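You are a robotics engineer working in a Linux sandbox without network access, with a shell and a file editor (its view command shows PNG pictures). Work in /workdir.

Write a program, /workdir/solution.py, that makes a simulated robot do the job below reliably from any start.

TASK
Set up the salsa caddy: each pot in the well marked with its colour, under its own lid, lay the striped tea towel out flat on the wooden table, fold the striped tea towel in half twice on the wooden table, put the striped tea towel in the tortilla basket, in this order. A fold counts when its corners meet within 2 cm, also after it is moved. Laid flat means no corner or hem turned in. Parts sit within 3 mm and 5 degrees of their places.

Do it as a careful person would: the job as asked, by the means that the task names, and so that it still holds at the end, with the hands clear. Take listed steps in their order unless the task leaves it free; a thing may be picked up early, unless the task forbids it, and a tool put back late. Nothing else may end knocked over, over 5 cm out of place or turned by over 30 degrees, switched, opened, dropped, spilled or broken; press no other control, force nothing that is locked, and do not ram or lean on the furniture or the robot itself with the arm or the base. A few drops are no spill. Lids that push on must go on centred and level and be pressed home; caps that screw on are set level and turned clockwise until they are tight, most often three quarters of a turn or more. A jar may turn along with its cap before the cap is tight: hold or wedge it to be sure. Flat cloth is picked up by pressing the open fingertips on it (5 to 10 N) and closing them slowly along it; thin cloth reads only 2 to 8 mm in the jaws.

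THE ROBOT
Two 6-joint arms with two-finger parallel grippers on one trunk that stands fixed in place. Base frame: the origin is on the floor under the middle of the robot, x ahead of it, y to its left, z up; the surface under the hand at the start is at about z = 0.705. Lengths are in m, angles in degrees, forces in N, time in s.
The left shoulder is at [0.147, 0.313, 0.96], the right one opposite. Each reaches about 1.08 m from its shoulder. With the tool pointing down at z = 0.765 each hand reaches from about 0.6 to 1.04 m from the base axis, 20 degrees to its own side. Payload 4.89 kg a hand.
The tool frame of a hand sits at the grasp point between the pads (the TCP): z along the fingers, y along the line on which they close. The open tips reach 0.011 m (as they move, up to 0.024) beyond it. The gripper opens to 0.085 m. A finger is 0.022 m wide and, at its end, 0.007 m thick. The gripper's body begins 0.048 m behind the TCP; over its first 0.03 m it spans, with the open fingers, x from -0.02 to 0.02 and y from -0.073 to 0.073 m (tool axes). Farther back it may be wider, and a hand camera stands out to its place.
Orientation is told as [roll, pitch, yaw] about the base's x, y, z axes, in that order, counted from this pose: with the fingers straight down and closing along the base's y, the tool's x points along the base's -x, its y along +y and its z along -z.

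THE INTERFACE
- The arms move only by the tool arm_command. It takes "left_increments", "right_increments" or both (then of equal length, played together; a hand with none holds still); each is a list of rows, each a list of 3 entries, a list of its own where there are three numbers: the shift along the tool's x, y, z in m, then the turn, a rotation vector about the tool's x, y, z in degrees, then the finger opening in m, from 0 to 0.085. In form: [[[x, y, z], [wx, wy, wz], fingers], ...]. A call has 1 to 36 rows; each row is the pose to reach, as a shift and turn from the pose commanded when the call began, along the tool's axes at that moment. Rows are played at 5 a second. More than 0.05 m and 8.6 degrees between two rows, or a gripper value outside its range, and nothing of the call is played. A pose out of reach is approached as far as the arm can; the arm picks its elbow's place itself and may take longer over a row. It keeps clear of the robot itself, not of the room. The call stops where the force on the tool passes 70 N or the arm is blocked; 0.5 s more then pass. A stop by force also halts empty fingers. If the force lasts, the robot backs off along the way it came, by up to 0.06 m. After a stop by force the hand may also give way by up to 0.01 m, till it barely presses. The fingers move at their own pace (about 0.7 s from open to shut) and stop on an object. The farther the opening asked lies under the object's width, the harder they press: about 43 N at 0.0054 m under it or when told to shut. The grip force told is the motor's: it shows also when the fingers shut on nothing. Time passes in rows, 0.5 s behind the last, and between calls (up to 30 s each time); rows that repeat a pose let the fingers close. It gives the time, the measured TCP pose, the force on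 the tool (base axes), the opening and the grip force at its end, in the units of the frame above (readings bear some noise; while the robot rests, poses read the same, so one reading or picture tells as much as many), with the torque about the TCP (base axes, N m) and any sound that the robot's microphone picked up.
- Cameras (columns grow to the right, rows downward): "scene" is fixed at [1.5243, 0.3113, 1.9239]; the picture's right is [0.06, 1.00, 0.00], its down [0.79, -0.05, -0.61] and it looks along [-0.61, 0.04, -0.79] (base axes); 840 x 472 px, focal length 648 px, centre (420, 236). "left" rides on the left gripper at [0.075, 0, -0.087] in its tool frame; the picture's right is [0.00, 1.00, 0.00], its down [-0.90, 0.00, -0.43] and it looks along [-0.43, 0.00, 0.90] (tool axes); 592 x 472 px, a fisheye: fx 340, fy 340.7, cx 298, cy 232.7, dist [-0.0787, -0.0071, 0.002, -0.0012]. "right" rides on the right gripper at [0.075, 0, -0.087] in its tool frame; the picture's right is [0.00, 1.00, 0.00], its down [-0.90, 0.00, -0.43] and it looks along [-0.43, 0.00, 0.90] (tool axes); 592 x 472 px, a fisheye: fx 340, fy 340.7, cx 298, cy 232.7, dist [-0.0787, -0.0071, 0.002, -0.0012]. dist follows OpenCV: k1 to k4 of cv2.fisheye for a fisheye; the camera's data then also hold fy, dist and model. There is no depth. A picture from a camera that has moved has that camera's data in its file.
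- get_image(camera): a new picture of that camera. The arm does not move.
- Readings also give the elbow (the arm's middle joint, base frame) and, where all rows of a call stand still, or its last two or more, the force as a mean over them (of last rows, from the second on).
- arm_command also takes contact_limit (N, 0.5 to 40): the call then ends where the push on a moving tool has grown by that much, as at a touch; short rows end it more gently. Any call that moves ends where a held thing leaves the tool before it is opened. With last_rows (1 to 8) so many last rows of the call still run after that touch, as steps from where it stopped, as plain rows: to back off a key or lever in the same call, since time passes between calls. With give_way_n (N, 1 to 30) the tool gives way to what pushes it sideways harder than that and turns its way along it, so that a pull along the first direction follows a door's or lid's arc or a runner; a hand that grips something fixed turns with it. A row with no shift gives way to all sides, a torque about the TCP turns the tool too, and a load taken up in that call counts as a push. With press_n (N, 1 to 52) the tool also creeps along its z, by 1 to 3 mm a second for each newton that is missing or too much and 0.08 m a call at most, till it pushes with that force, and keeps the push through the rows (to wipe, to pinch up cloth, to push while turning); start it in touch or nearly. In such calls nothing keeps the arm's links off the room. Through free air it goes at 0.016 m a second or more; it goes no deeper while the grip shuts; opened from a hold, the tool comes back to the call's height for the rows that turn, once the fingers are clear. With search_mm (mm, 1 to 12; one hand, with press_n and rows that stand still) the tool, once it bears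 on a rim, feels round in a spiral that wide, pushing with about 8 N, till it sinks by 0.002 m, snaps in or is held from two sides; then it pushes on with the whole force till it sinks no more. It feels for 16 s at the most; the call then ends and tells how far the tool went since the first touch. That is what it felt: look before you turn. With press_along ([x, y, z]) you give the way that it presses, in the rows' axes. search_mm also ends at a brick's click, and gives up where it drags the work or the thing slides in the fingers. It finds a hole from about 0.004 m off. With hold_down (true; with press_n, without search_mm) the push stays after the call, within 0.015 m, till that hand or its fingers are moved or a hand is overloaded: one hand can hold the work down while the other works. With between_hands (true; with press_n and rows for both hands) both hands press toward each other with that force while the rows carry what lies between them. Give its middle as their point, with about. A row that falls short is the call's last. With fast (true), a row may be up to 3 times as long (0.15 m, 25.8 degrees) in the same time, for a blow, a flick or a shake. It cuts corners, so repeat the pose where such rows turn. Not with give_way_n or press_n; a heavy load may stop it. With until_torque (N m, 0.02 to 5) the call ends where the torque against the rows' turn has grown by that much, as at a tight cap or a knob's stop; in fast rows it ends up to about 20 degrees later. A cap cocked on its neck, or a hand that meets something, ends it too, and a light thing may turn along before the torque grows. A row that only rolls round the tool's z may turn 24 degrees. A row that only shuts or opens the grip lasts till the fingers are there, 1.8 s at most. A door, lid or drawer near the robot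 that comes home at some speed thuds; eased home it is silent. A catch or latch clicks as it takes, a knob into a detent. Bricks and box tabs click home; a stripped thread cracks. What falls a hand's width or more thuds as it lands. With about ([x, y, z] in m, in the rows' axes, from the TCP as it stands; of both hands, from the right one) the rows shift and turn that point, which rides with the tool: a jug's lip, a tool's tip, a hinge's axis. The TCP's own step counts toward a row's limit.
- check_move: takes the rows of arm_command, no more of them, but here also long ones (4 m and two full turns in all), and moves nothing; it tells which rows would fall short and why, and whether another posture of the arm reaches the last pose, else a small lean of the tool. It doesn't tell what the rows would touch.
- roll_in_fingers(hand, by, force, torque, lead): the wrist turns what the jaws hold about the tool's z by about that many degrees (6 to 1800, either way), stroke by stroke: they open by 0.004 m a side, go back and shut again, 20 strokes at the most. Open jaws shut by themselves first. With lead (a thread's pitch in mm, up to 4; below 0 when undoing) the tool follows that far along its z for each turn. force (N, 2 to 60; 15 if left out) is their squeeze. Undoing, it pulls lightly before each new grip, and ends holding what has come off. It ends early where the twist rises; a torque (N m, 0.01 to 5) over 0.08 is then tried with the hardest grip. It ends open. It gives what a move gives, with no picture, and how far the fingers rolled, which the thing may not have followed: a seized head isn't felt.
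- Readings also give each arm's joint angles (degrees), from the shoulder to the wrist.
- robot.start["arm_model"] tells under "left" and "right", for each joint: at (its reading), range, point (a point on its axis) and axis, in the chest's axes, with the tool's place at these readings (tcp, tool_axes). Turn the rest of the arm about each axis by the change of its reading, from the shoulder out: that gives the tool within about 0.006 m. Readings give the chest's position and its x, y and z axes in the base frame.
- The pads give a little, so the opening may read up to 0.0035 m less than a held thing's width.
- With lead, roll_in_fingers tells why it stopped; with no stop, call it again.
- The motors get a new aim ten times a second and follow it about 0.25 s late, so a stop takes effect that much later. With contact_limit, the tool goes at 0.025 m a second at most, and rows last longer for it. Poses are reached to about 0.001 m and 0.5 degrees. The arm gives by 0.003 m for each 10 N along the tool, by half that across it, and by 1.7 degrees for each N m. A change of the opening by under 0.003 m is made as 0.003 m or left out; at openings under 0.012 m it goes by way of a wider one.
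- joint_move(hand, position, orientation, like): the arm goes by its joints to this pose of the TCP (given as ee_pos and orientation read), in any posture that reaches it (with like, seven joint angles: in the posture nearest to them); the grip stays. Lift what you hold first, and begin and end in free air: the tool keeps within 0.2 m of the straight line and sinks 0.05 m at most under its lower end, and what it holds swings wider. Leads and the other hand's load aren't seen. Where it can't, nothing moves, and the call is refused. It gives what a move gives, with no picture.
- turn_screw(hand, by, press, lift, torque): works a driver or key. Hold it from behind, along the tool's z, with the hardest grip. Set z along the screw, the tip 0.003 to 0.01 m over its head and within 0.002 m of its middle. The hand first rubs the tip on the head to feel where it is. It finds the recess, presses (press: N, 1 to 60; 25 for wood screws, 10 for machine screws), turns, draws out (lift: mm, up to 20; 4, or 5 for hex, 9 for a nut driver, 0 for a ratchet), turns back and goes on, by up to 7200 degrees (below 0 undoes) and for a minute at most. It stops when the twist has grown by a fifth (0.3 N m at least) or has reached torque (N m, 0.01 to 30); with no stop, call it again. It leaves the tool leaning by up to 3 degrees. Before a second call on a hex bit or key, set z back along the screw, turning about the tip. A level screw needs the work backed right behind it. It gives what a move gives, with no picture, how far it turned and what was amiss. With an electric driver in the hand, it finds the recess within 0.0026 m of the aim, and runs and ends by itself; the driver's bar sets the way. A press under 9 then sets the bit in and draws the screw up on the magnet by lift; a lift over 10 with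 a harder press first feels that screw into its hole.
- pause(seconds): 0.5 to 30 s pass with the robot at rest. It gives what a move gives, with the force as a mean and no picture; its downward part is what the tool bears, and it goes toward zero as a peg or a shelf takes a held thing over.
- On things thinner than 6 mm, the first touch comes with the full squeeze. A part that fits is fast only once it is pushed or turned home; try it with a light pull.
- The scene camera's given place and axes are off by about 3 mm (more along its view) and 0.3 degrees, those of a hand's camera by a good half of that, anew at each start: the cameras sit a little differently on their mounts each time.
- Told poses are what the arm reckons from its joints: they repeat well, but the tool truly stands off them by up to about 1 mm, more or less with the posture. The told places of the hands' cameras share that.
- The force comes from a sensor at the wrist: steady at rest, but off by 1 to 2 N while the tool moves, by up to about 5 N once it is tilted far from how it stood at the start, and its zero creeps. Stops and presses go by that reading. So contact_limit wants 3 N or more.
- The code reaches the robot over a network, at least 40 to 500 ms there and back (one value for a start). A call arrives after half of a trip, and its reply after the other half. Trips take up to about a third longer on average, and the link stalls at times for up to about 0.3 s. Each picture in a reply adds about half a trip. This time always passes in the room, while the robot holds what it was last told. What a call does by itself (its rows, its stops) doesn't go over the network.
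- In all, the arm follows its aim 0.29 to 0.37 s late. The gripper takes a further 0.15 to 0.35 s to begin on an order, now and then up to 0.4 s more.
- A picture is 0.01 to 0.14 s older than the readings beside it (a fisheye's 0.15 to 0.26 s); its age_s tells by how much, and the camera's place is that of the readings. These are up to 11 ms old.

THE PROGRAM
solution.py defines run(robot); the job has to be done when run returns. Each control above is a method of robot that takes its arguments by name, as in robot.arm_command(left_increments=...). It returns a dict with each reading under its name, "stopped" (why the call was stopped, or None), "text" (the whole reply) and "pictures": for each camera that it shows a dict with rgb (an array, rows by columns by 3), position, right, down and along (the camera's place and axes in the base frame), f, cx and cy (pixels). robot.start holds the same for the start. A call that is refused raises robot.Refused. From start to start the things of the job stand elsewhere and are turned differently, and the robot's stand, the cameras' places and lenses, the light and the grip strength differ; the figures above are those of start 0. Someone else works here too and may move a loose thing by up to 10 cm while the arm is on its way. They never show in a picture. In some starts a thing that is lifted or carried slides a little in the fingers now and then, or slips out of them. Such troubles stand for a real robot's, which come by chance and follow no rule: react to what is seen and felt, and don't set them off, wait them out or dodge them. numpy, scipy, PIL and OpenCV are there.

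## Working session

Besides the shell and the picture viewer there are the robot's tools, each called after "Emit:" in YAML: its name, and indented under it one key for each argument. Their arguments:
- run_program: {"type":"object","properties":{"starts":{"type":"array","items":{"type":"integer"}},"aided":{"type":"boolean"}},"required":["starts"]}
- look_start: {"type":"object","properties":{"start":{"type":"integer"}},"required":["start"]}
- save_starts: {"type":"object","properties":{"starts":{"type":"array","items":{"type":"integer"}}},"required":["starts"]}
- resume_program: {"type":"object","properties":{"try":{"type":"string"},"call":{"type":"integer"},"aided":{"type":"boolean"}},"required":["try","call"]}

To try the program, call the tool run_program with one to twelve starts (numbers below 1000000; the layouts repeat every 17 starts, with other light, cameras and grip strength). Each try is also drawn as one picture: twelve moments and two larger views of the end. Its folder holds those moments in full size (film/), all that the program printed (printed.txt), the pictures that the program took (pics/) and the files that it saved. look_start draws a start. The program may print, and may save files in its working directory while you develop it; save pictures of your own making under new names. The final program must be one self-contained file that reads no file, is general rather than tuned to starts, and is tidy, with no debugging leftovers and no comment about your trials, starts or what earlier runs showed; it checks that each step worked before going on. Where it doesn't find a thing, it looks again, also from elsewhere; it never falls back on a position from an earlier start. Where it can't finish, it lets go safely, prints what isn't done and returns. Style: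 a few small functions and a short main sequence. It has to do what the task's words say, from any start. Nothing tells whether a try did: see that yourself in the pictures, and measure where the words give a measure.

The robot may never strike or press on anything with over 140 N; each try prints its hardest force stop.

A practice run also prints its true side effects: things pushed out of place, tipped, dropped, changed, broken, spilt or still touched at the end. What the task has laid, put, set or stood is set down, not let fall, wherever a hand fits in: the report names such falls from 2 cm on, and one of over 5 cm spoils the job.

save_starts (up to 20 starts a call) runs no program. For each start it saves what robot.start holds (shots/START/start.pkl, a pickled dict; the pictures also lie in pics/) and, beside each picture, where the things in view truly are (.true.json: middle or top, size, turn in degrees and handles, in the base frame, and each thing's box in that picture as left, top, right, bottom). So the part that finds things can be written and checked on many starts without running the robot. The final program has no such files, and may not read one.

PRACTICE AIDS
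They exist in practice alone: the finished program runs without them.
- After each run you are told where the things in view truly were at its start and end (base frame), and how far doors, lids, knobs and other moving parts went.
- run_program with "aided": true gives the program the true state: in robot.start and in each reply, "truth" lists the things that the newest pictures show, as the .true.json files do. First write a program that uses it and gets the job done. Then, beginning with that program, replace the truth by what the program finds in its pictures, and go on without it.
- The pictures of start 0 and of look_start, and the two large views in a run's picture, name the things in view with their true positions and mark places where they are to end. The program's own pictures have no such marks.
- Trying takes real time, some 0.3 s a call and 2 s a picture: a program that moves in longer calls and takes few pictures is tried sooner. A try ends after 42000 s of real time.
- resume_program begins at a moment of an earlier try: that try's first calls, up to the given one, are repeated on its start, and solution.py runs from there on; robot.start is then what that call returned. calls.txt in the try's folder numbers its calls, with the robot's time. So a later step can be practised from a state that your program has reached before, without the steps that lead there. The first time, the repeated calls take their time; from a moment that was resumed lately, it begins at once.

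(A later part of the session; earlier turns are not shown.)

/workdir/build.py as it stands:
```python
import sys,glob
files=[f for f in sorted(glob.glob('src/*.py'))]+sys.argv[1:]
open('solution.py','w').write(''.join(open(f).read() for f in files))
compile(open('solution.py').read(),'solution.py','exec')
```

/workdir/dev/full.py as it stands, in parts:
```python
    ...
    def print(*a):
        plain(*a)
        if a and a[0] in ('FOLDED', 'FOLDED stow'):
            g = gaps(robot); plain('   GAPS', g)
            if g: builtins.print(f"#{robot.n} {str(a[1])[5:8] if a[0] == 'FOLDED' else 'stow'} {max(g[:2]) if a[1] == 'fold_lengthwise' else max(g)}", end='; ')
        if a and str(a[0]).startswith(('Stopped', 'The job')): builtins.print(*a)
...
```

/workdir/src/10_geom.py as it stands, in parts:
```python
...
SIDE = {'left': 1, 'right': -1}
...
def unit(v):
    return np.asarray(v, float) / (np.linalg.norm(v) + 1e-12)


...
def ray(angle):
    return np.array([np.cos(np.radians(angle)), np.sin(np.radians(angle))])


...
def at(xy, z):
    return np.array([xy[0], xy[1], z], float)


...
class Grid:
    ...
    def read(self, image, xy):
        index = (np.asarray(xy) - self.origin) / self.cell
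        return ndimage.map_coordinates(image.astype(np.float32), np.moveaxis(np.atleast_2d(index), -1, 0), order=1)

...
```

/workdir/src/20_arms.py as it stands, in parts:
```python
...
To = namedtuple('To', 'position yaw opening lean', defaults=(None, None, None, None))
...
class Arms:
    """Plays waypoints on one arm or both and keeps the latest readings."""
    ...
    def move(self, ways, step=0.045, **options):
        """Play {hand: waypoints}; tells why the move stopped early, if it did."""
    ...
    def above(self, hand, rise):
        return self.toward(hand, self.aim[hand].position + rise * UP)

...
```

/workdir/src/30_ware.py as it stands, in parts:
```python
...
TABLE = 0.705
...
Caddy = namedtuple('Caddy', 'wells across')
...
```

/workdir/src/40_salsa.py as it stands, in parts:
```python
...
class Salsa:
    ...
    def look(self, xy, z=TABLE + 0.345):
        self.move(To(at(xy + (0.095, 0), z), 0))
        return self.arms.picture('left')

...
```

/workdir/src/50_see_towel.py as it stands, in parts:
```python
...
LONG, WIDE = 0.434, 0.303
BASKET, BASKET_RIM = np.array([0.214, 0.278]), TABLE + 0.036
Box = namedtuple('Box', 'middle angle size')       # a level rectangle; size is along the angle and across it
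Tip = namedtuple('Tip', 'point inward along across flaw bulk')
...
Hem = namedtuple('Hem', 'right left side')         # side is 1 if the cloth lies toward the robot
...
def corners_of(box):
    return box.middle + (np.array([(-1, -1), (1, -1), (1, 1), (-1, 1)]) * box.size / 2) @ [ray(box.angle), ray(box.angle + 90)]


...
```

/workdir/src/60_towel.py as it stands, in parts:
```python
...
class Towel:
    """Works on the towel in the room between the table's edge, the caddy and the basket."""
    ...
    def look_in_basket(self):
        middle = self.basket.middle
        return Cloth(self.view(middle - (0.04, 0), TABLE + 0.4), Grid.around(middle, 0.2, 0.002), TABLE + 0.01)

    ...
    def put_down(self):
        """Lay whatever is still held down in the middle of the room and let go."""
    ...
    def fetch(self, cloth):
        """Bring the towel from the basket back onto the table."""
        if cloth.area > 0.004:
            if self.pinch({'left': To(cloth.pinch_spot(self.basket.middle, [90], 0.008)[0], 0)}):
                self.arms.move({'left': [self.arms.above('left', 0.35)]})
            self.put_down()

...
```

```bash
cd /workdir && cat src/60*.py src/70*.py
```

```text
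# ---------------------------------------------------------------- handling the towel

PINCH, TOUCH = 0.04, TABLE + 0.026          # the opening for a pinch; the TCP's height with the fingertips on the table
OTHER = {'left': 'right', 'right': 'left'}


class Lost(Exception):
    """The towel is not where, or not as, it should be."""


class Towel:
    """Works on the towel in the room between the table's edge, the caddy and the basket."""

    def __init__(self, arms, caddy):
        wells = np.array(list(caddy.wells.values()))
        self.arms, self.holding, self.basket = arms, set(), None
        self.edge, self.y = wells[:, 0].mean() - 0.14, wells[:, 1].min() - 0.33

    # looking

    def aside(self, hand):
        return To(at((self.edge + 0.12, self.y + 0.42 * SIDE[hand]), 1.08), 0, OPEN)

    def view(self, xy, z=TABLE + 0.455, yaw=0):
        self.arms.move({'left': [To(at(xy, z), yaw, OPEN)], 'right': [self.aside('right')]})
        return self.arms.picture('left')

    def room(self):
        return Grid((self.edge, self.edge + 0.36), (self.y - 0.275, self.y + 0.275), 0.002)

    def look(self):
        """The towel on the table; it is fetched there if it lies in the basket."""
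        for shift in ((0, 0), (0, 0), (0.05, 0.1), (0.05, -0.1)):
            cloth = Cloth(self.view(np.add((self.edge + 0.175, self.y), shift)), self.room())
            if cloth.area > 0.008:
                return cloth
            self.fetch(self.look_in_basket())
        raise GiveUp('the towel is not to be seen')

    def look_in_basket(self):
        middle = self.basket.middle
        return Cloth(self.view(middle - (0.04, 0), TABLE + 0.4), Grid.around(middle, 0.2, 0.002), TABLE + 0.01)

    def fold_line(self, cloth, angle, inset):
        """Look again with the camera turned round, which cancels its errors; gives both ends of the halving line."""
        again = Cloth(self.view(cloth.box().middle, yaw=150), self.room())
        if abs(again.area - cloth.area) > 0.1 * cloth.area:
            raise Lost
        lines = [view.halving_line(view.box().angle + angle, inset) for view in (cloth, again)]
        return np.mean(lines, 0) if np.abs(lines[0] - lines[1]).max() < 0.015 else lines[1]

    def find_edge(self):
        for shift in (0, -0.08, 0.08):
            edge = find_table_edge(self.view((self.edge + 0.175 + shift, self.y)))
            if edge:
                return edge + 0.004
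        raise GiveUp("the table's edge is not to be seen")

    def find_basket(self):
        for shift in ((0, 0), (-0.05, 0.15), (-0.05, -0.15)):
            near = np.add((self.edge + 0.46, self.y + 0.07), shift)
            basket = find_basket(self.view(near - (0.04, 0), TABLE + 0.345), near)
            if basket:
                return basket._replace(middle=basket.middle + 0.006)
        raise GiveUp('the tortilla basket is not to be seen')

    def make_room(self):
        """Square the basket up and ease it back a little if the towel would not fit before it."""
        self.edge, self.basket, arms = self.find_edge(), self.find_basket(), self.arms
        for _ in range(2):
            basket = self.basket
            if corners_of(basket)[:, 0].min() > self.edge + WIDE + 0.06:
                break
            wall = (BASKET[1] + 0.006) / 2
            grasp = at(basket.middle + wall * ray(basket.angle + 90), TABLE + 0.04)
            goal = at(basket.middle + (np.clip(self.edge + 0.495 - basket.middle[0], 0, 0.035), wall), grasp[2])
            arms.move({'left': [To(grasp + 0.1 * UP, basket.angle, 0.055), To(grasp + 0.035 * UP)]})
            if not arms.move({'left': [To(grasp)]}, step=0.005, contact_limit=5):
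                arms.move({'left': [To(opening=0.002)]})
                if 0.003 < arms.opening('left') < 0.02:
                    arms.move({'left': [To(goal, 0)]}, step=0.008)
                arms.move({'left': [To(opening=0.04)]})
            arms.move({'left': [arms.above('left', 0.08)]})
            self.basket = self.find_basket()

    # taking hold, carrying and letting go

    def holds(self, hand):
        return self.arms.opening(hand) > 0.0004

    def carry(self, ways, step=0.035):
        if self.arms.move(ways, step) or not all(map(self.holds, self.holding)):
            raise Lost

    def pinch(self, spots, draw=0.0, force=6, opening=PINCH):
        """Gather cloth at {hand: waypoint}; meanwhile the hands may draw inward, so that the inner fingers stay put."""
        arms = self.arms
        self.carry({hand: [spot._replace(position=at(spot.position, TOUCH + rise), opening=opening) for rise in (0.13, 0.04)]
                    for hand, spot in spots.items()}, 0.045)
        arms.move({hand: [arms.above(hand, -0.048)] for hand in spots}, step=0.005, contact_limit=4)
        if max(arms.position(hand)[2] for hand in spots) < TOUCH + 0.022:
            arms.move({hand: [To(), To()] for hand in spots}, press_n=force)
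            arms.move({hand: [arms.toward(hand, arms.aim[hand].position - draw * SIDE[hand] * at(ray(spot.yaw + 90), 0))._replace(opening=0.012)]
                       for hand, spot in spots.items()}, step=0.004, press_n=force)
            arms.move({hand: [arms.above(hand, 0.003)._replace(opening=0)] for hand in spots})
        arms.move({hand: [arms.above(hand, 0.03)] for hand in spots}, step=0.015)
        self.holding |= {hand for hand in spots if self.holds(hand) and arms.aim[hand].opening == 0}
        return self.holding >= set(spots)

    def abreast(self, span, *way, opening=None):
        """Waypoints (distance from the table's edge, height) for both hands, side by side."""
        return {hand: [To(at((max(self.edge + x, 0.31), self.y + span / 2 * side), TOUCH + rise), 0, opening) for x, rise in way]
                for hand, side in SIDE.items()}

    def stretch(self, height, most):
        """Hold the towel up between the hands and part them till it is taut; gives the span."""
        def span():
            return np.linalg.norm(self.arms.position('left') - self.arms.position('right'))
        self.carry(self.abreast(np.clip(span() - 0.015, 0.17, most), (0.18, height)))
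        self.arms.move(self.abreast(most, (0.18, height)), step=0.005, contact_limit=3)
        if not all(map(self.holds, SIDE)):
            raise Lost
        print('   SPAN', r3(span() - 0.004))
        return span() - 0.004

    def spread(self, span, way, x):
        """Draw the stretched towel down onto the table. The pinched ends land moving inward, so that no tip
        gets under them, and the opening fingers stroke them out again."""
        self.carry(self.abreast(span, *way, (x, 0.025)), 0.03)
        self.carry(self.abreast(span - 0.04, (x + np.copysign(0.02, way[-1][0] - x), 0.002)), 0.008)
        self.arms.move({hand: [To()] + out for hand, out in self.abreast(span + PINCH + 0.012, (x, 0.002), opening=PINCH).items()},
                       step=0.006, press_n=3)
        self.rise()

    def rise(self):
        self.arms.move({hand: [self.arms.above(hand, 0.09)] for hand in self.holding})
        self.holding = set()

    def let_go(self, hands):
        arms = self.arms
        for hand in hands:
            arms.move({hand: [To(opening=PINCH), arms.above(hand, max(0.9 - arms.position(hand)[2], 0)), self.aside(hand)]})
        self.holding -= set(hands)

    def put_down(self):
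        """Lay whatever is still held down in the middle of the room and let go."""
        arms = self.arms
        self.holding = set(filter(self.holds, self.holding))
        self.let_go(sorted(set(SIDE) - self.holding))
        if self.holding:
            way = ((0.1, 1.0), (0.17, TOUCH + 0.015)) if len(self.holding) == 2 else ((-0.08, 1.15), (0.17, TOUCH + 0.015))
            arms.move({hand: [To(at((self.edge + 0.16, self.y + y * SIDE[hand]), z), 0) for y, z in way] for hand in self.holding})
            arms.move({hand: [To(opening=PINCH)] for hand in self.holding})
            self.rise()

    def fetch(self, cloth):
        """Bring the towel from the basket back onto the table."""
        if cloth.area > 0.004:
            if self.pinch({'left': To(cloth.pinch_spot(self.basket.middle, [90], 0.008)[0], 0)}):
                self.arms.move({'left': [self.arms.above('left', 0.35)]})
            self.put_down()

    # laying it out flat

    def take_tip(self, cloth, tip, hand, attempt):
        """Pinch along the stripes or across them: a slanting pinch would crease the corner into a dog-ear."""
        angles = wrap(cloth.stripes(tip.point + 0.03 * tip.inward) + np.array([0, 90]), 180, heading(tip.inward))
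        yaws = sorted(wrap(angles + 90 * SIDE[hand]), key=abs)
        yaws = [wrap(yaws[0], 180) if abs(yaws[0]) > 130 else yaws[0]] + [yaw for yaw in yaws[1:] if abs(yaw) < 110]
        xy, angle = cloth.pinch_spot(tip.point + 0.033 * tip.inward, np.add(yaws, 90), 0.004 + 0.003 * attempt)
        return self.pinch({hand: To(xy, angle - 90)}, force=6 + attempt)

    def take_tail(self, holder):
        """Let the towel hang from one hand, trail its lowest corner over the table and take that with the other hand."""
        hand, side, arms = OTHER[holder], SIDE[holder], self.arms
        start, path = np.array([self.edge + 0.08, self.y - 0.13 * side]), np.array([0.17, 0.35 * side])
        self.carry({holder: [arms.above(holder, 0.15), To(at(start, TOUCH + 0.53), 0), To(), To()], hand: [self.aside(hand)]}, 0.045)
        self.carry({holder: [To(at(start + share * path, TOUCH + rise)) for share, rise in ((0.3, 0.36), (0.75, 0.34), (1, 0.22))]}, 0.03)
        for attempt in range(3):
            self.carry({hand: [To(at(start + (0.1, 0.03 * side), TABLE + 0.32), 0, OPEN)]}, 0.045)
            cloth = Cloth(arms.picture(hand), self.room())
            tip = cloth.area > 0.003 and min(cloth.tips(), key=lambda tip: unit(path) @ tip.point + 0.01 * np.clip(tip.flaw, 1, 3))
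            if not tip or np.linalg.norm(tip.point - arms.position(holder)[:2]) < 0.2:
                self.carry({holder: [To(arms.aim[holder].position + (0.02, 0.015 * side, -0.07))]})
            elif self.take_tip(cloth, tip, hand, attempt):
                return
        raise Lost

    def open_up(self, cloth, attempt):
        """Stretch the towel between opposite corners and lay it down, which brings a long hem to the top."""
        tips = sorted(cloth.tips(), key=lambda tip: np.clip(tip.flaw, 1, 2) + 3 * tip.bulk)
        tip = tips[attempt // 2 % len(tips)]
        holder = 'right' if tip.point[1] < cloth.points[:, 1].mean() else 'left'
        self.arms.move({OTHER[holder]: [self.aside(OTHER[holder])]})
        if not self.take_tip(cloth, tip, holder, attempt % 2):
            raise Lost
        self.take_tail(holder)
        self.spread(self.stretch(0.31, 0.45), [(0.4, 0.3)], 0.07)

    def lay_by_hem(self, hem):
        """Lift the towel by the ends of a long hem and draw it onto the table again, the same face up."""
        if not self.pinch({hand: To(getattr(hem, hand), heading(hem.left - hem.right) - 90) for hand in SIDE}, draw=0.017):
            raise Lost
        high = WIDE + 0.04
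        span = self.stretch(high, LONG - 0.06)
        if hem.side > 0:
            self.spread(span, [(-0.04, high), (-0.04, high - 0.14)], WIDE + 0.002)
        else:
            self.spread(span, [(WIDE + 0.15, high)], 0.048)

    def stroke_out(self, cloth, corner):
        """Push a turned-in corner outward with the closed fingertips."""
        outward = unit(np.sign(corner - cloth.box().middle)) @ [ray(cloth.box().angle), ray(cloth.box().angle + 90)]
        hand = 'left' if outward[1] > 0 else 'right'
        start, yaw = corner - 0.07 * outward, wrap(heading(outward) - 90, 180)
        self.carry({hand: [To(at(start, TOUCH + rise), yaw, 0) for rise in (0.13, 0.005)], OTHER[hand]: [self.aside(OTHER[hand])]})
        self.arms.move({hand: [To(at(corner, TOUCH + 0.003))]}, step=0.005, contact_limit=5)
        self.arms.move({hand: [self.arms.above(hand, 0.09)]})

    def flatten(self):
        passes, failures, stroked = 0, 0, False
        for _ in range(40):
            cloth = self.look()
            print('LOOK', r3([cloth.area / LONG / WIDE, cloth.unevenness()], 2), r3([c.flaw for c in cloth.corners()], 1), r3(cloth.box().size))
            if cloth.unevenness() < 1.15:
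                return cloth
            ears, hems = cloth.dog_ears(), cloth.long_hems()
            try:
                if ears and not stroked:
                    print('DO stroke', len(ears))
                    stroked = True
                    for corner in ears:
                        self.stroke_out(cloth, corner)
                elif hems and passes < 4 and failures < 2:
                    print('DO hem', hems[0].side)
                    passes, stroked = passes + 1, False
                    self.lay_by_hem(hems[failures % len(hems)])
                else:
                    print('DO open')
                    passes, stroked = 0, False
                    self.open_up(cloth, failures)
                failures = 0
            except Lost:
                print('LOST')
                failures += 1
                self.put_down()
        raise GiveUp('the towel does not lie flat')

    # folding and stowing

    def trail(self, ends, way, length, floor=TOUCH, push=0.035):
        """Let the towel hang from its pinched fold, lay it down behind the hands, and push the fold over on leaving."""
        def ways(*steps):
            return {hand: [end._replace(position=at(end.position + ahead * way, floor + rise)) for ahead, rise in steps]
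                    for hand, end in ends.items()}
        arms, high = self.arms, length + 0.03
        self.carry({hand: [arms.above(hand, floor + high - arms.position(hand)[2])] for hand in ends}, 0.025)
        self.carry(ways(*4 * [(-length - 0.07, high)]), 0.025)
        self.carry(ways((-0.025, 0.025), (0, 0.008)), 0.02)
        arms.move({hand: [To(opening=0.02)] for hand in ends})
        arms.move(ways((push, 0.008)), step=0.012)
        self.rise()

    def take_fold(self, spots, **options):
        """Pinch the towel for a fold; a failed pinch is undone on the spot."""
        if self.pinch(spots, **options):
            return True
        self.arms.move({hand: [self.arms.above(hand, -0.025)] for hand in spots}, step=0.015)
        self.let_go(spots)
        return False

    def fold_lengthwise(self, cloth):
        """Lift the towel by both ends of its long middle line, so that the halves hang together."""
        right, left = self.fold_line(cloth, 90, 0.022) + 0.003 * cloth.toward_orange_hem()
        angle, half = heading(left - right), np.linalg.norm(left - right) / 2
        if self.take_fold({'left': To(left, angle), 'right': To(right, angle - 180)}):
            ends = {hand: To(np.array([self.edge + 0.07, self.y + side * half]), 90 * side) for hand, side in SIDE.items()}
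            self.trail(ends, ray(180), WIDE / 2)

    def fold_across(self, cloth):
        """The same by the short middle line, with the hands one behind the other and leaning apart."""
        near, far = self.fold_line(cloth, 0, 0.015)
        angle, half = heading(far - near), np.linalg.norm(far - near) / 2

        def hands(middle, angle):
            return {hand: To(middle + side * half * ray(angle), angle, None, side * 20 * at(ray(angle + 90), 0))
                    for hand, side in SIDE.items()}
        if self.take_fold(hands((near + far) / 2, angle), force=8):
            self.trail(hands(np.array([self.edge + 0.125, self.y + 0.06]), 0), ray(90), LONG / 2)

    def stow(self, cloth):
        """Sweep the last fold up against the inner finger, which pins all layers, and lay the towel into the basket."""
        box = cloth.box()
        if self.take_fold({'left': To(box.middle + 0.107 * ray(box.angle + 90), box.angle)}, draw=0.022, opening=0.056):
            way = ray(self.basket.angle + 90)
            self.trail({'left': To(self.basket.middle + 0.09 * way, self.basket.angle)}, way, LONG / 2, TOUCH + 0.005, 0.02)
            return True
        return False

    def repeat(self, step, cloth, before, after):
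        """Make a fold, again if the pinch failed, and check the shape that it leaves."""
        for _ in range(3):
            step(cloth)
            cloth = self.look()
            print('FOLDED', step.__name__, r3(cloth.box().size), r3(cloth.area / cloth.box().size.prod(), 2))
            if cloth.measures(after):
                return cloth
            if not cloth.measures(before):
                break
        raise Lost

    def put_away(self):
        """Fold the flat towel twice and stow it; begin again from the flat towel whenever that goes wrong."""
        for _ in range(6):
            try:
                cloth = self.repeat(self.fold_lengthwise, self.flatten(), (WIDE, LONG), (WIDE / 2, LONG))
                cloth = self.repeat(self.fold_across, cloth, (WIDE / 2, LONG), (WIDE / 2, LONG / 2))
                for _ in range(3):
                    self.basket = self.find_basket()
                    if self.stow(cloth):
                        break
                    cloth = self.look()
                    if not cloth.measures((WIDE / 2, LONG / 2)):
                        raise Lost
                cloth = self.look_in_basket()
                print('FOLDED stow', r3(cloth.box().size), r3(cloth.area / cloth.box().size.prod(), 2), r3(cloth.box().middle - self.basket.middle))
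                if cloth.measures((WIDE / 2, LONG / 2)) and np.linalg.norm(cloth.box().middle - self.basket.middle) < 0.035:
                    return
                self.fetch(cloth)
            except Lost:
                print('LOST FOLD')
                self.put_down()
        raise GiveUp('the towel is not folded and in the basket')


# ---------------------------------------------------------------- the job

def run(robot):
    arms, todo = Arms(robot), ['set up the salsa caddy', 'lay out, fold and stow the tea towel']
    try:
        arms.move({'right': [To([0.45, -0.25, 1.1], 0)], 'left': [To([0.575, 0.58, 1.05], 0)]})
        salsa = Salsa(arms)
        salsa.set_up()
        todo.pop(0)
        towel = Towel(arms, salsa.caddy)
        towel.make_room()
        towel.put_away()
        print('The job is done.')
    except GiveUp as reason:
        print(f"Stopped because {reason}. Not done: {'; '.join(todo)}.")
    arms.move({hand: [arms.above(hand, max(1.05 - arms.position(hand)[2], 0))] for hand in SIDE})
```

```bash
cd /workdir && cat mock.py dev/reach.py dev/log.py dev/cfg.py dev/full.py seq.py dev/logs.py v.py dev/kin.py
```

```text
"""smoke test: python3 mock.py START  (kinematic mock; pictures are the start's)"""
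import pickle,json,sys,os,runpy,numpy as np
from scipy.spatial.transform import Rotation as Rot
sys.path.insert(0,'/workdir/dev'); import kin
n=int(sys.argv[1]); S=pickle.load(open(f'/workdir/shots/{n}/start.pkl','rb')); T=json.load(open(f'/workdir/shots/{n}/pics/000_scene.true.json'))['things']
D=np.diag([-1.,1,-1])
class R:
    class Refused(Exception): pass
    def __init__(s):
        s.start=dict(S,truth=T); s.t=0; s.p={h:(np.array(S[h+'_ee_pos']),kin.ori(*S[h+'_orientation']),.085) for h in('left','right')}; s.q={h:None for h in s.p}
    def reply(s):
        r=dict(t=s.t,stopped=None,text='',truth=T)
        for h,(p,A,g) in s.p.items():
            r.update({h+'_ee_pos':p.round(4).tolist(),h+'_orientation':Rot.from_matrix(A@D).as_euler('xyz',degrees=True).round(1).tolist(),h+'_ft_force':[0,0,0],h+'_mean force':[0,0,0],h+'_moment':[0,0,0],h+'_opening':round(max(g,.002),4),h+'_grasp_force':0})
        return r
    def arm_command(s,**k):
        L={len(v) for a,v in k.items() if 'incr' in a}; assert len(L)==1 and 1<=min(L)<=36,L
        json.dumps(k)
        for h in s.p:
            if h+'_increments' in k:
                p0,A0,_=s.p[h]; a,B=np.zeros(3),np.eye(3)
                for i,(d,w,g) in enumerate(k[h+'_increments']):
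                    if i%8==7: s.q[h]=kin.ik(h,p0+A0@a,A0@B,s.q[h])[0]
                    W=Rot.from_rotvec(w,degrees=True).as_matrix(); assert np.linalg.norm(d-a)<=.05 and np.degrees(Rot.from_matrix(B.T@W).magnitude())<=8.6 and 0<=g<=.085,(d,a,w,g); a,B=np.array(d),W
                s.p[h]=(p0+A0@a,A0@B,g); s.q[h],e=kin.ik(h,s.p[h][0],s.p[h][1],s.q[h])
                if e>.002: print('UNREACHABLE',h,s.p[h][0].round(3),round(e,3),s.q[h].round())
        s.t+=.2*min(L)+.5; return s.reply()
    def pause(s,seconds): s.t+=seconds; return s.reply()
    def get_image(s,camera): return dict(pictures={camera:S['pictures'][camera]},truth=T,text='',stopped=None)
os.makedirs(f'/tmp/mock_start{n}',exist_ok=True); os.chdir(f'/tmp/mock_start{n}'); open('log.txt','w')
r=R(); runpy.run_path('/workdir/solution.py')['run'](r); print('ok, t',round(r.t))

def run(robot):
    arms = Arms(robot)
    class Fake:
        def __init__(s, ex, yc, w, l): s.c = np.array([ex + .16, yc]); s.w, s.l = w, l; s.area = 1; s.points = s.c[None]
        def box(s): return Box(s.c, 0, np.array([s.w, s.l]))
        def toward_orange_hem(s): return np.zeros(2)
        def halving_line(s, a, inset): return s.c + np.outer((-1, 1), ray(a)) * ((s.l if a > 45 else s.w) / 2 - inset)
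        def pinch_spot(s, p, angles, m): return p + .02 * unit(s.c - p), angles[0]
        def tips(s): return [Tip(s.c + d, -unit(d), 0, 0, 1, .2) for d in ((.14, .2), (-.14, -.2), (.14, -.2))]
    global Cloth
    for ex, yc in ((.336, .12), (.336, .27), (.486, .12), (.486, .27)):
        print('layout', ex, yc)
        t = Towel(arms, Caddy({'red': np.array([ex + .14, yc + .33])}, ray(0))); t.far = ex + .34
        f = Fake(ex, yc, WIDE, LONG); Cloth = lambda *a: f
        t.look(); t.open_up(f, 0); t.look(); t.open_up(f, 2)
        for side in (1, -1):
            t.look(); t.lay_by_hem(f, Hem(f.c + (side * .15, -.217), f.c + (side * .15, .217), side))
        t.look(); t.fold_lengthwise(f); f.w /= 2; t.look(); t.fold_across(f); f.l /= 2; t.look()
        t.stow(f, Box(np.array([ex + .52, yc + .07]), 0, BASKET))
        for h in (['left'], ['right'], SIDE): t.holding = set(h); t.put_down()
def r3(v, n=3): return ''


import builtins, os, time
START = int(os.getcwd().split('start')[-1].split('_')[0]) if 'start' in os.getcwd().split('/')[-1] else -1
def print(*a):
    with open('log.txt', 'a') as f: builtins.print(*a, file=f)
def r3(v, n=3): return np.round(np.asarray(v, float), n).tolist()
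LIMIT = 3600
class TimeUp(Exception): pass
class Logged:
    def __init__(s, r): s.r = r; s.start = r.start; s.Refused = r.Refused; s.truth = {}; s.n = 0; s.last = None; s.t0 = time.time(); s.keep(r.start)
    def keep(s, r):
        if 'truth' in r: s.truth = r['truth']
    def things(s, n): return [t for t in s.truth if t['name'] == n]
    def tell(s):
        for t in s.things('striped tea towel'):
            line = f"   TOWEL {t['own_corners']} open {t['lies_open']} top {t['top_z']}".replace(', ', ',')
            if line != s.last: print(line); s.last = line
    def __getattr__(s, name):
        def call(**k):
            if time.time() - s.t0 > LIMIT: raise TimeUp
            r = getattr(s.r, name)(**k); s.n += 1; s.keep(r)
            if name == 'get_image':
                print(f"#{s.n} PIC {k['camera']}")
                if 'truth' in r:
                    import json; json.dump(r['truth'], open(f'truth{s.n:03d}.json', 'w'))
            else:
                for h in SIDE:
                    if h + '_increments' in k or name != 'arm_command':
                        o = {a: b for a, b in k.items() if 'incr' not in a}
                        print(f"#{s.n} t={r['t']:.0f}/{time.time()-s.t0:.0f} {h[0]} {r[h+'_ee_pos']} o={r[h+'_orientation']} F={r[h+'_ft_force']} w={r[h+'_opening']} g={r[h+'_grasp_force']} {o or ''} {(r['stopped'] or '')[:150]}".replace(', ', ','))
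            s.text = r.get('text'); s.tell()
            return r
        return call

LIMIT = 6600
TOWEL_ONLY = lambda s: s % 2 == 1

# dev wrapper: logs every call, reports truth at the checks; TOWEL_ONLY starts skip the pots
_run = run
def towel_truth(robot): return (robot.things('striped tea towel') or [None])[0]
def gaps(robot):
    t = towel_truth(robot)
    if not t: return None
    c = np.array(t['own_corners']); d = lambda i, j: round(1000 * np.linalg.norm(c[i] - c[j]))
    return [d(0, 3), d(1, 2), d(0, 1), d(2, 3), d(0, 2), d(1, 3)]
def run(robot):
    global print
    robot = Logged(robot); plain = print
    def print(*a):
        plain(*a)
        if a and a[0] in ('FOLDED', 'FOLDED stow'):
            g = gaps(robot); plain('   GAPS', g)
            if g: builtins.print(f"#{robot.n} {str(a[1])[5:8] if a[0] == 'FOLDED' else 'stow'} {max(g[:2]) if a[1] == 'fold_lengthwise' else max(g)}", end='; ')
        if a and str(a[0]).startswith(('Stopped', 'The job')): builtins.print(*a)
    if TOWEL_ONLY(START): Salsa.set_up = Salsa.survey
    try: _run(robot)
    except TimeUp: builtins.print('TIME UP at', robot.n)
import sys,re
run=sys.argv[1]
for s in sys.argv[2:]:
    out=[]; op=None; n=0
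    for l in open(f'runs/{run}_start{s}/log.txt'):
        m=re.match(r'#(\d+)',l); n=int(m[1]) if m else n
        if 'TOWEL' in l: op=l.split('open ')[1].split()[0]
        if l.startswith('LOOK'): out.append(f"| #{n} {op} u{float(l.split()[2][:-1]):.1f}")
        elif 'SPAN' in l: out.append(('O' if 'first' in l else 'H')+l.split()[1][1:4]+('' if 'first' in l else '+' if float(l.split()[2])>0 else '-'))
        elif l.startswith(('LOST','FLAT','FOLD','STOW')): out.append(l.split()[0])
    print(s,' '.join(out))
import glob,re,json,sys,numpy as np
sys.path.insert(0,'/workdir/dev')
from cam import load
def events(run,s):
    """[(line, picture path or None, call number)]"""
    d=f'/workdir/runs/{run}_start{s}'; P=iter(f for f in sorted(glob.glob(d+'/pics/*.png')) if '/000_' not in f); out=[]
    for l in open(d+'/log.txt'):
        m=re.match(r'#(\d+)',l); out.append((l.rstrip(),next(P) if ' PIC ' in l else None,m and int(m[1])))
    return out
def pos(l): return np.array(json.loads(re.search(r' [lr] (\[.*?\])',l)[1]))
def truth(run,s,n): return json.load(open(f'/workdir/runs/{run}_start{s}/truth{n:03d}.json'))
"""python3 v.py run start [first [last]] -> viz/a.png: top-down views of all pictures with mask, truth corners"""
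import sys,glob; sys.path.insert(0,'dev')
from logs import *
exec(''.join(open(f).read() for f in sorted(glob.glob('src/*.py')))); r3=lambda *a:0; print_=print; print=lambda *a:0
import functools,os
_load=load
@functools.lru_cache(None)
def _gains(d,cam): return colour_gains(_load(f'{d}/000_{cam}.png')) if os.path.exists(f'{d}/000_{cam}.png') else np.ones(3)
def load(p): return balanced(_load(p),_gains(os.path.dirname(p),p[:-4].split('_')[-1]))
def top(png,T,ex,yc,label,mask=True,cell=.002,X=(-.02,.42),Y=.33):
    p=load(png); g=Grid((ex+X[0],ex+X[1]-1e-4),(yc-Y,yc+Y-1e-4),cell)
    im=np.ascontiguousarray(np.uint8((sample(p,g.points(TABLE+.002))[0]-1).clip(0,255))[...,::-1]); px=lambda q:tuple(int(round(a)) for a in ((np.array(q[:2])-g.origin)/g.cell)[::-1])
    if mask:
        c=Cloth(p,Grid((ex,ex+.36),(yc-.28,yc+.28),.002))
        for q in c.grid.border(c.mask): cv2.circle(im,px(q),0,(255,0,0))
        if c.area>.003:
            for h in c.long_hems()[:1]: cv2.line(im,px(h.right),px(h.left),(255,0,255),1)
            for k in c.tips():
                if k.flaw<2.5: cv2.putText(im,f'{k.flaw:.1f}',px(k.point+.03*k.inward+(0,-.012)),0,.35,(0,0,0))
    for t in T:
        if 'towel' in t['name']:
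            for k,q in enumerate(t['own_corners']): cv2.putText(im,str(k),px(q),0,.35,(0,90,0)); cv2.circle(im,px(q),1,(0,255,0),-1)
            label+=f" {t['lies_open']}"
    cv2.putText(im,label,(2,11),0,.4,(0,255,255)); return im
def sheet(ims,cols):
    ims=ims+[0*ims[0]]*(-len(ims)%cols); cv2.imwrite('viz/a.png',np.vstack([np.hstack(ims[i:i+cols]) for i in range(0,len(ims),cols)]))
def room(run,s):
    t=[t for t in json.load(open(f'shots/{int(s)%17}/pics/000_scene.true.json'))['things'] if t['name']=='wooden table'][0]['top']; return t[0]-.35,t[1]+.256
def marked(run,s,lo,hi,**k):
    E=events(run,s); ex,yc=room(run,s); out=[]
    for i,(l,p,n) in enumerate(E):
        if p and lo<=n<=hi and load(p)['position'][0]<ex+.3:
            im=top(p,truth(run,s,n),ex,yc,f'{s}#{n}',**k); X=k.get('X',(-.02,.42)); Y=k.get('Y',.33); c=k.get('cell',.002)
            for l2,p2,n2 in E[i+1:]:
                if p2: break
                if "'contact_limit': 4" in l2:
                    q=pos(l2)[:2]; yaw=json.loads(re.search(r'o=(\[.*?\])',l2)[1])[2]
                    cv2.line(im,*[tuple(int(a) for a in ((q+d*.0235*ray(yaw+90)-(ex+X[0],yc-Y))/c)[::-1]) for d in (1,-1)],(0,0,0),2)
                if l2.startswith('LOST'): cv2.putText(im,'LOST',(2,24),0,.4,(0,0,255))
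            out.append(im)
    return out
if __name__=='__main__':
    run=sys.argv[1]; ims=[]
    for a in sys.argv[2:]:
        s,lo,hi=(list(map(int,a.split(':')))+[12,999][len(a.split(':'))-1:])[:3]
        ims+=marked(run,s,lo,hi,X=(-.02,.38),Y=.28)
    sheet(ims,7)
import numpy as np, pickle
from scipy.spatial.transform import Rotation as Rot
from scipy.optimize import least_squares
DOWN = np.diag([-1.0, 1.0, -1.0])
def ori(roll=0, pitch=0, yaw=0):
    return Rot.from_euler('xyz', [roll, pitch, yaw], degrees=True).as_matrix() @ DOWN
S = pickle.load(open('/workdir/shots/0/start.pkl', 'rb'))
M = S['arm_model']; CH = np.array(S['chest position'])
IDX = [0, 1, 3, 4, 5, 6]
def fk(h, q):
    m = M[h]; R = np.eye(3); t = np.zeros(3); pts = []
    for i, a in zip(IDX, q):
        p = np.array(m['point'][i]); ax = np.array(m['axis'][i])
        pts.append(R @ p + t + CH)
        r = Rot.from_rotvec(ax * np.radians(a - m['at'][i])).as_matrix()
        t = t + R @ (p - r @ p); R = R @ r
    return R @ np.array(m['tcp']) + t + CH, R @ np.array(m['tool_axes']).T, np.array(pts)
def ik(h, p, R, q0=None):
    m = M[h]; q0 = np.array([m['at'][i] for i in IDX]) if q0 is None else q0
    lo = np.array([m['range'][i][0] for i in IDX]); hi = np.array([m['range'][i][1] for i in IDX])
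    def f(q):
        a, A, _ = fk(h, q)
        return np.r_[a - p, .3 * Rot.from_matrix(A.T @ R).as_rotvec()]
    r = least_squares(f, np.clip(q0, lo + .01, hi - .01), bounds=(lo, hi))
    return r.x, np.linalg.norm(r.fun)
if __name__ == '__main__':
    np.set_printoptions(precision=3, suppress=True)
    print(fk('right', [37.4, 59.7, 61.2, 120.9, 89.7, 37.3]))
    for h, p, o in [('right', [.567, .221, 1.132], (0, 0, 0)), ('right', [.55, .1, 1.25], (45, 0, 0)), ('right', [.55, .1, 1.25], (0, 0, 0)),('right', [.55, .1, 1.25], (60, 0, 0)),
                    ('left', [.55, .3, 1.25], (0, 0, 0)), ('left', [.96, .19, .74], (0, 0, 0)), ('left', [.96, .19, .74], (0, -20, 0)), ('left', [.25, .4, .8], (0, 0, 0)),('left', [.3, .35, 1.0], (0, 0, 0)), ('right', [.25, -.05, .8], (0, 0, 0)), ('left', [.467, .45, .76], (0, 0, 0))]:
        q, e = ik(h, np.array(p), ori(*o)); print(h, p, o, q, round(e, 4))
```

```bash
cd /workdir && cat > dev/reach.py <<'E'

def run(robot):
    arms = Arms(robot)
    class Fake:
        def __init__(s, ex, yc, w, l): s.c = np.array([ex + .16, yc]); s.w, s.l = w, l; s.area = 1; s.points = s.c[None]
        def box(s): return Box(s.c, 0, np.array([s.w, s.l]))
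        def toward_orange_hem(s): return np.zeros(2)
        def stripes(s, xy): return 90
        def halving_line(s, a, inset): return s.c + np.outer((-1, 1), ray(a)) * ((s.l if a > 45 else s.w) / 2 - inset)
        def pinch_spot(s, p, angles, m): return p + .02 * unit(s.c - p), angles[0]
        def tips(s): return [Tip(s.c + d, -unit(d), 0, 0, 1, .2) for d in ((.14, .2), (-.14, -.2), (.14, -.2), (-.14, .2))]
    global Cloth
    for ex, yc in ((.336, .12), (.336, .27), (.486, .12), (.486, .27)):
        print('layout', ex, yc)
        t = Towel(arms, Caddy({'red': np.array([ex + .14, yc + .33])}, ray(0))); t.basket = Box(np.array([ex + .52, yc + .07]), 0, BASKET)
        f = Fake(ex, yc, WIDE, LONG); Cloth = lambda *a: f
        def go(name, *a):
            print('  ', name)
            try: t.look(); getattr(t, name)(*a)
            except Lost: print('   lost'); t.put_down()
        for k in (0, 2, 4, 6): go('open_up', f, k)
        for side in (1, -1): go('lay_by_hem', Hem(f.c + (side * .13, -.19), f.c + (side * .13, .19), side))
        for c in corners_of(f.box()): go('stroke_out', f, c)
        go('fold_lengthwise', f); f.w /= 2; go('fold_across', f); f.l /= 2; go('stow', f)
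        t.look_in_basket(); f.c = t.basket.middle; print('   fetch'); t.fetch(f)
        for h in (['left'], ['right'], SIDE): t.holding = set(h); t.put_down()
def r3(v, n=3): return ''
E
python3 build.py dev/reach.py && time python3 mock.py 9 2>&1 | tail -150
```

```text
layout 0.336 0.12
   open_up
   SPAN 
   open_up
   SPAN 
   open_up
   SPAN 
   open_up
   SPAN 
   lay_by_hem
   SPAN 
   lay_by_hem
   SPAN 
   stroke_out
   stroke_out
   stroke_out
   stroke_out
   fold_lengthwise
   fold_across
   stow
   fetch
layout 0.336 0.27
   open_up
   SPAN 
   open_up
   SPAN 
   open_up
   SPAN 
   open_up
   SPAN 
   lay_by_hem
   SPAN 
   lay_by_hem
   SPAN 
   stroke_out
   stroke_out
   stroke_out
   stroke_out
   fold_lengthwise
   fold_across
   stow
   fetch
layout 0.486 0.12
   open_up
   SPAN 
   open_up
   SPAN 
   open_up
   SPAN 
   open_up
   SPAN 
   lay_by_hem
   SPAN 
   lay_by_hem
   SPAN 
   stroke_out
   stroke_out
   stroke_out
   stroke_out
   fold_lengthwise
   fold_across
   stow
   fetch
UNREACHABLE left [1.006 0.19  1.106] 0.04 [ 5. 66.  2. 89. 87.  5.]
layout 0.486 0.27
   open_up
   SPAN 
   open_up
   SPAN 
   open_up
   SPAN 
   open_up
   SPAN 
   lay_by_hem
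   SPAN 
   lay_by_hem
   SPAN 
   stroke_out
   stroke_out
   stroke_out
   stroke_out
   fold_lengthwise
   fold_across
   stow
   fetch
UNREACHABLE left [1.006 0.34  1.106] 0.044 [-4. 65.  2. 83. 87. -4.]
ok, t 1579
real	0m13.727s
user	0m13.633s
sys	0m0.195s
```

```bash
cd /workdir && python3 - <<'E'
p='src/60_towel.py'; s=open(p).read()
s=s.replace("""                self.arms.move({'left': [self.arms.above('left', 0.35)]})""","""                self.arms.move({'left': [To(at(self.basket.middle, TABLE + 0.42))]})""")
open(p,'w').write(s)
E
python3 build.py dev/reach.py && python3 mock.py 9 2>&1 | grep -v "^  " ; python3 build.py dev/log.py dev/cfg.py dev/full.py && timeout 500 python3 mock.py 8; tail -5 /tmp/mock_start8/log.txt | cut -c1-200
```

```text
layout 0.336 0.12
layout 0.336 0.27
layout 0.486 0.12
layout 0.486 0.27
ok, t 1580
Stopped because the red pot does not go into its place. Not done: set up the salsa caddy; lay out, fold and stow the tea towel.
ok, t 84
#80 PIC left
MISSING [('pot', 'red'), ('pot', 'yellow'), ('pot', 'green'), ('lid', 'red'), ('lid', 'yellow'), ('lid', 'green')]
Stopped because the red pot does not go into its place. Not done: set up the salsa caddy; lay out, fold and stow the tea towel.
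#81 t=84/6 l [0.5685,0.57,1.05] o=[-0.0,0.0,-0.0] F=[0,0,0] w=0.085 g=0  
#81 t=84/6 r [0.45,-0.25,1.1] o=[0.0,0.0,0.0] F=[0,0,0] w=0.085 g=0  
```

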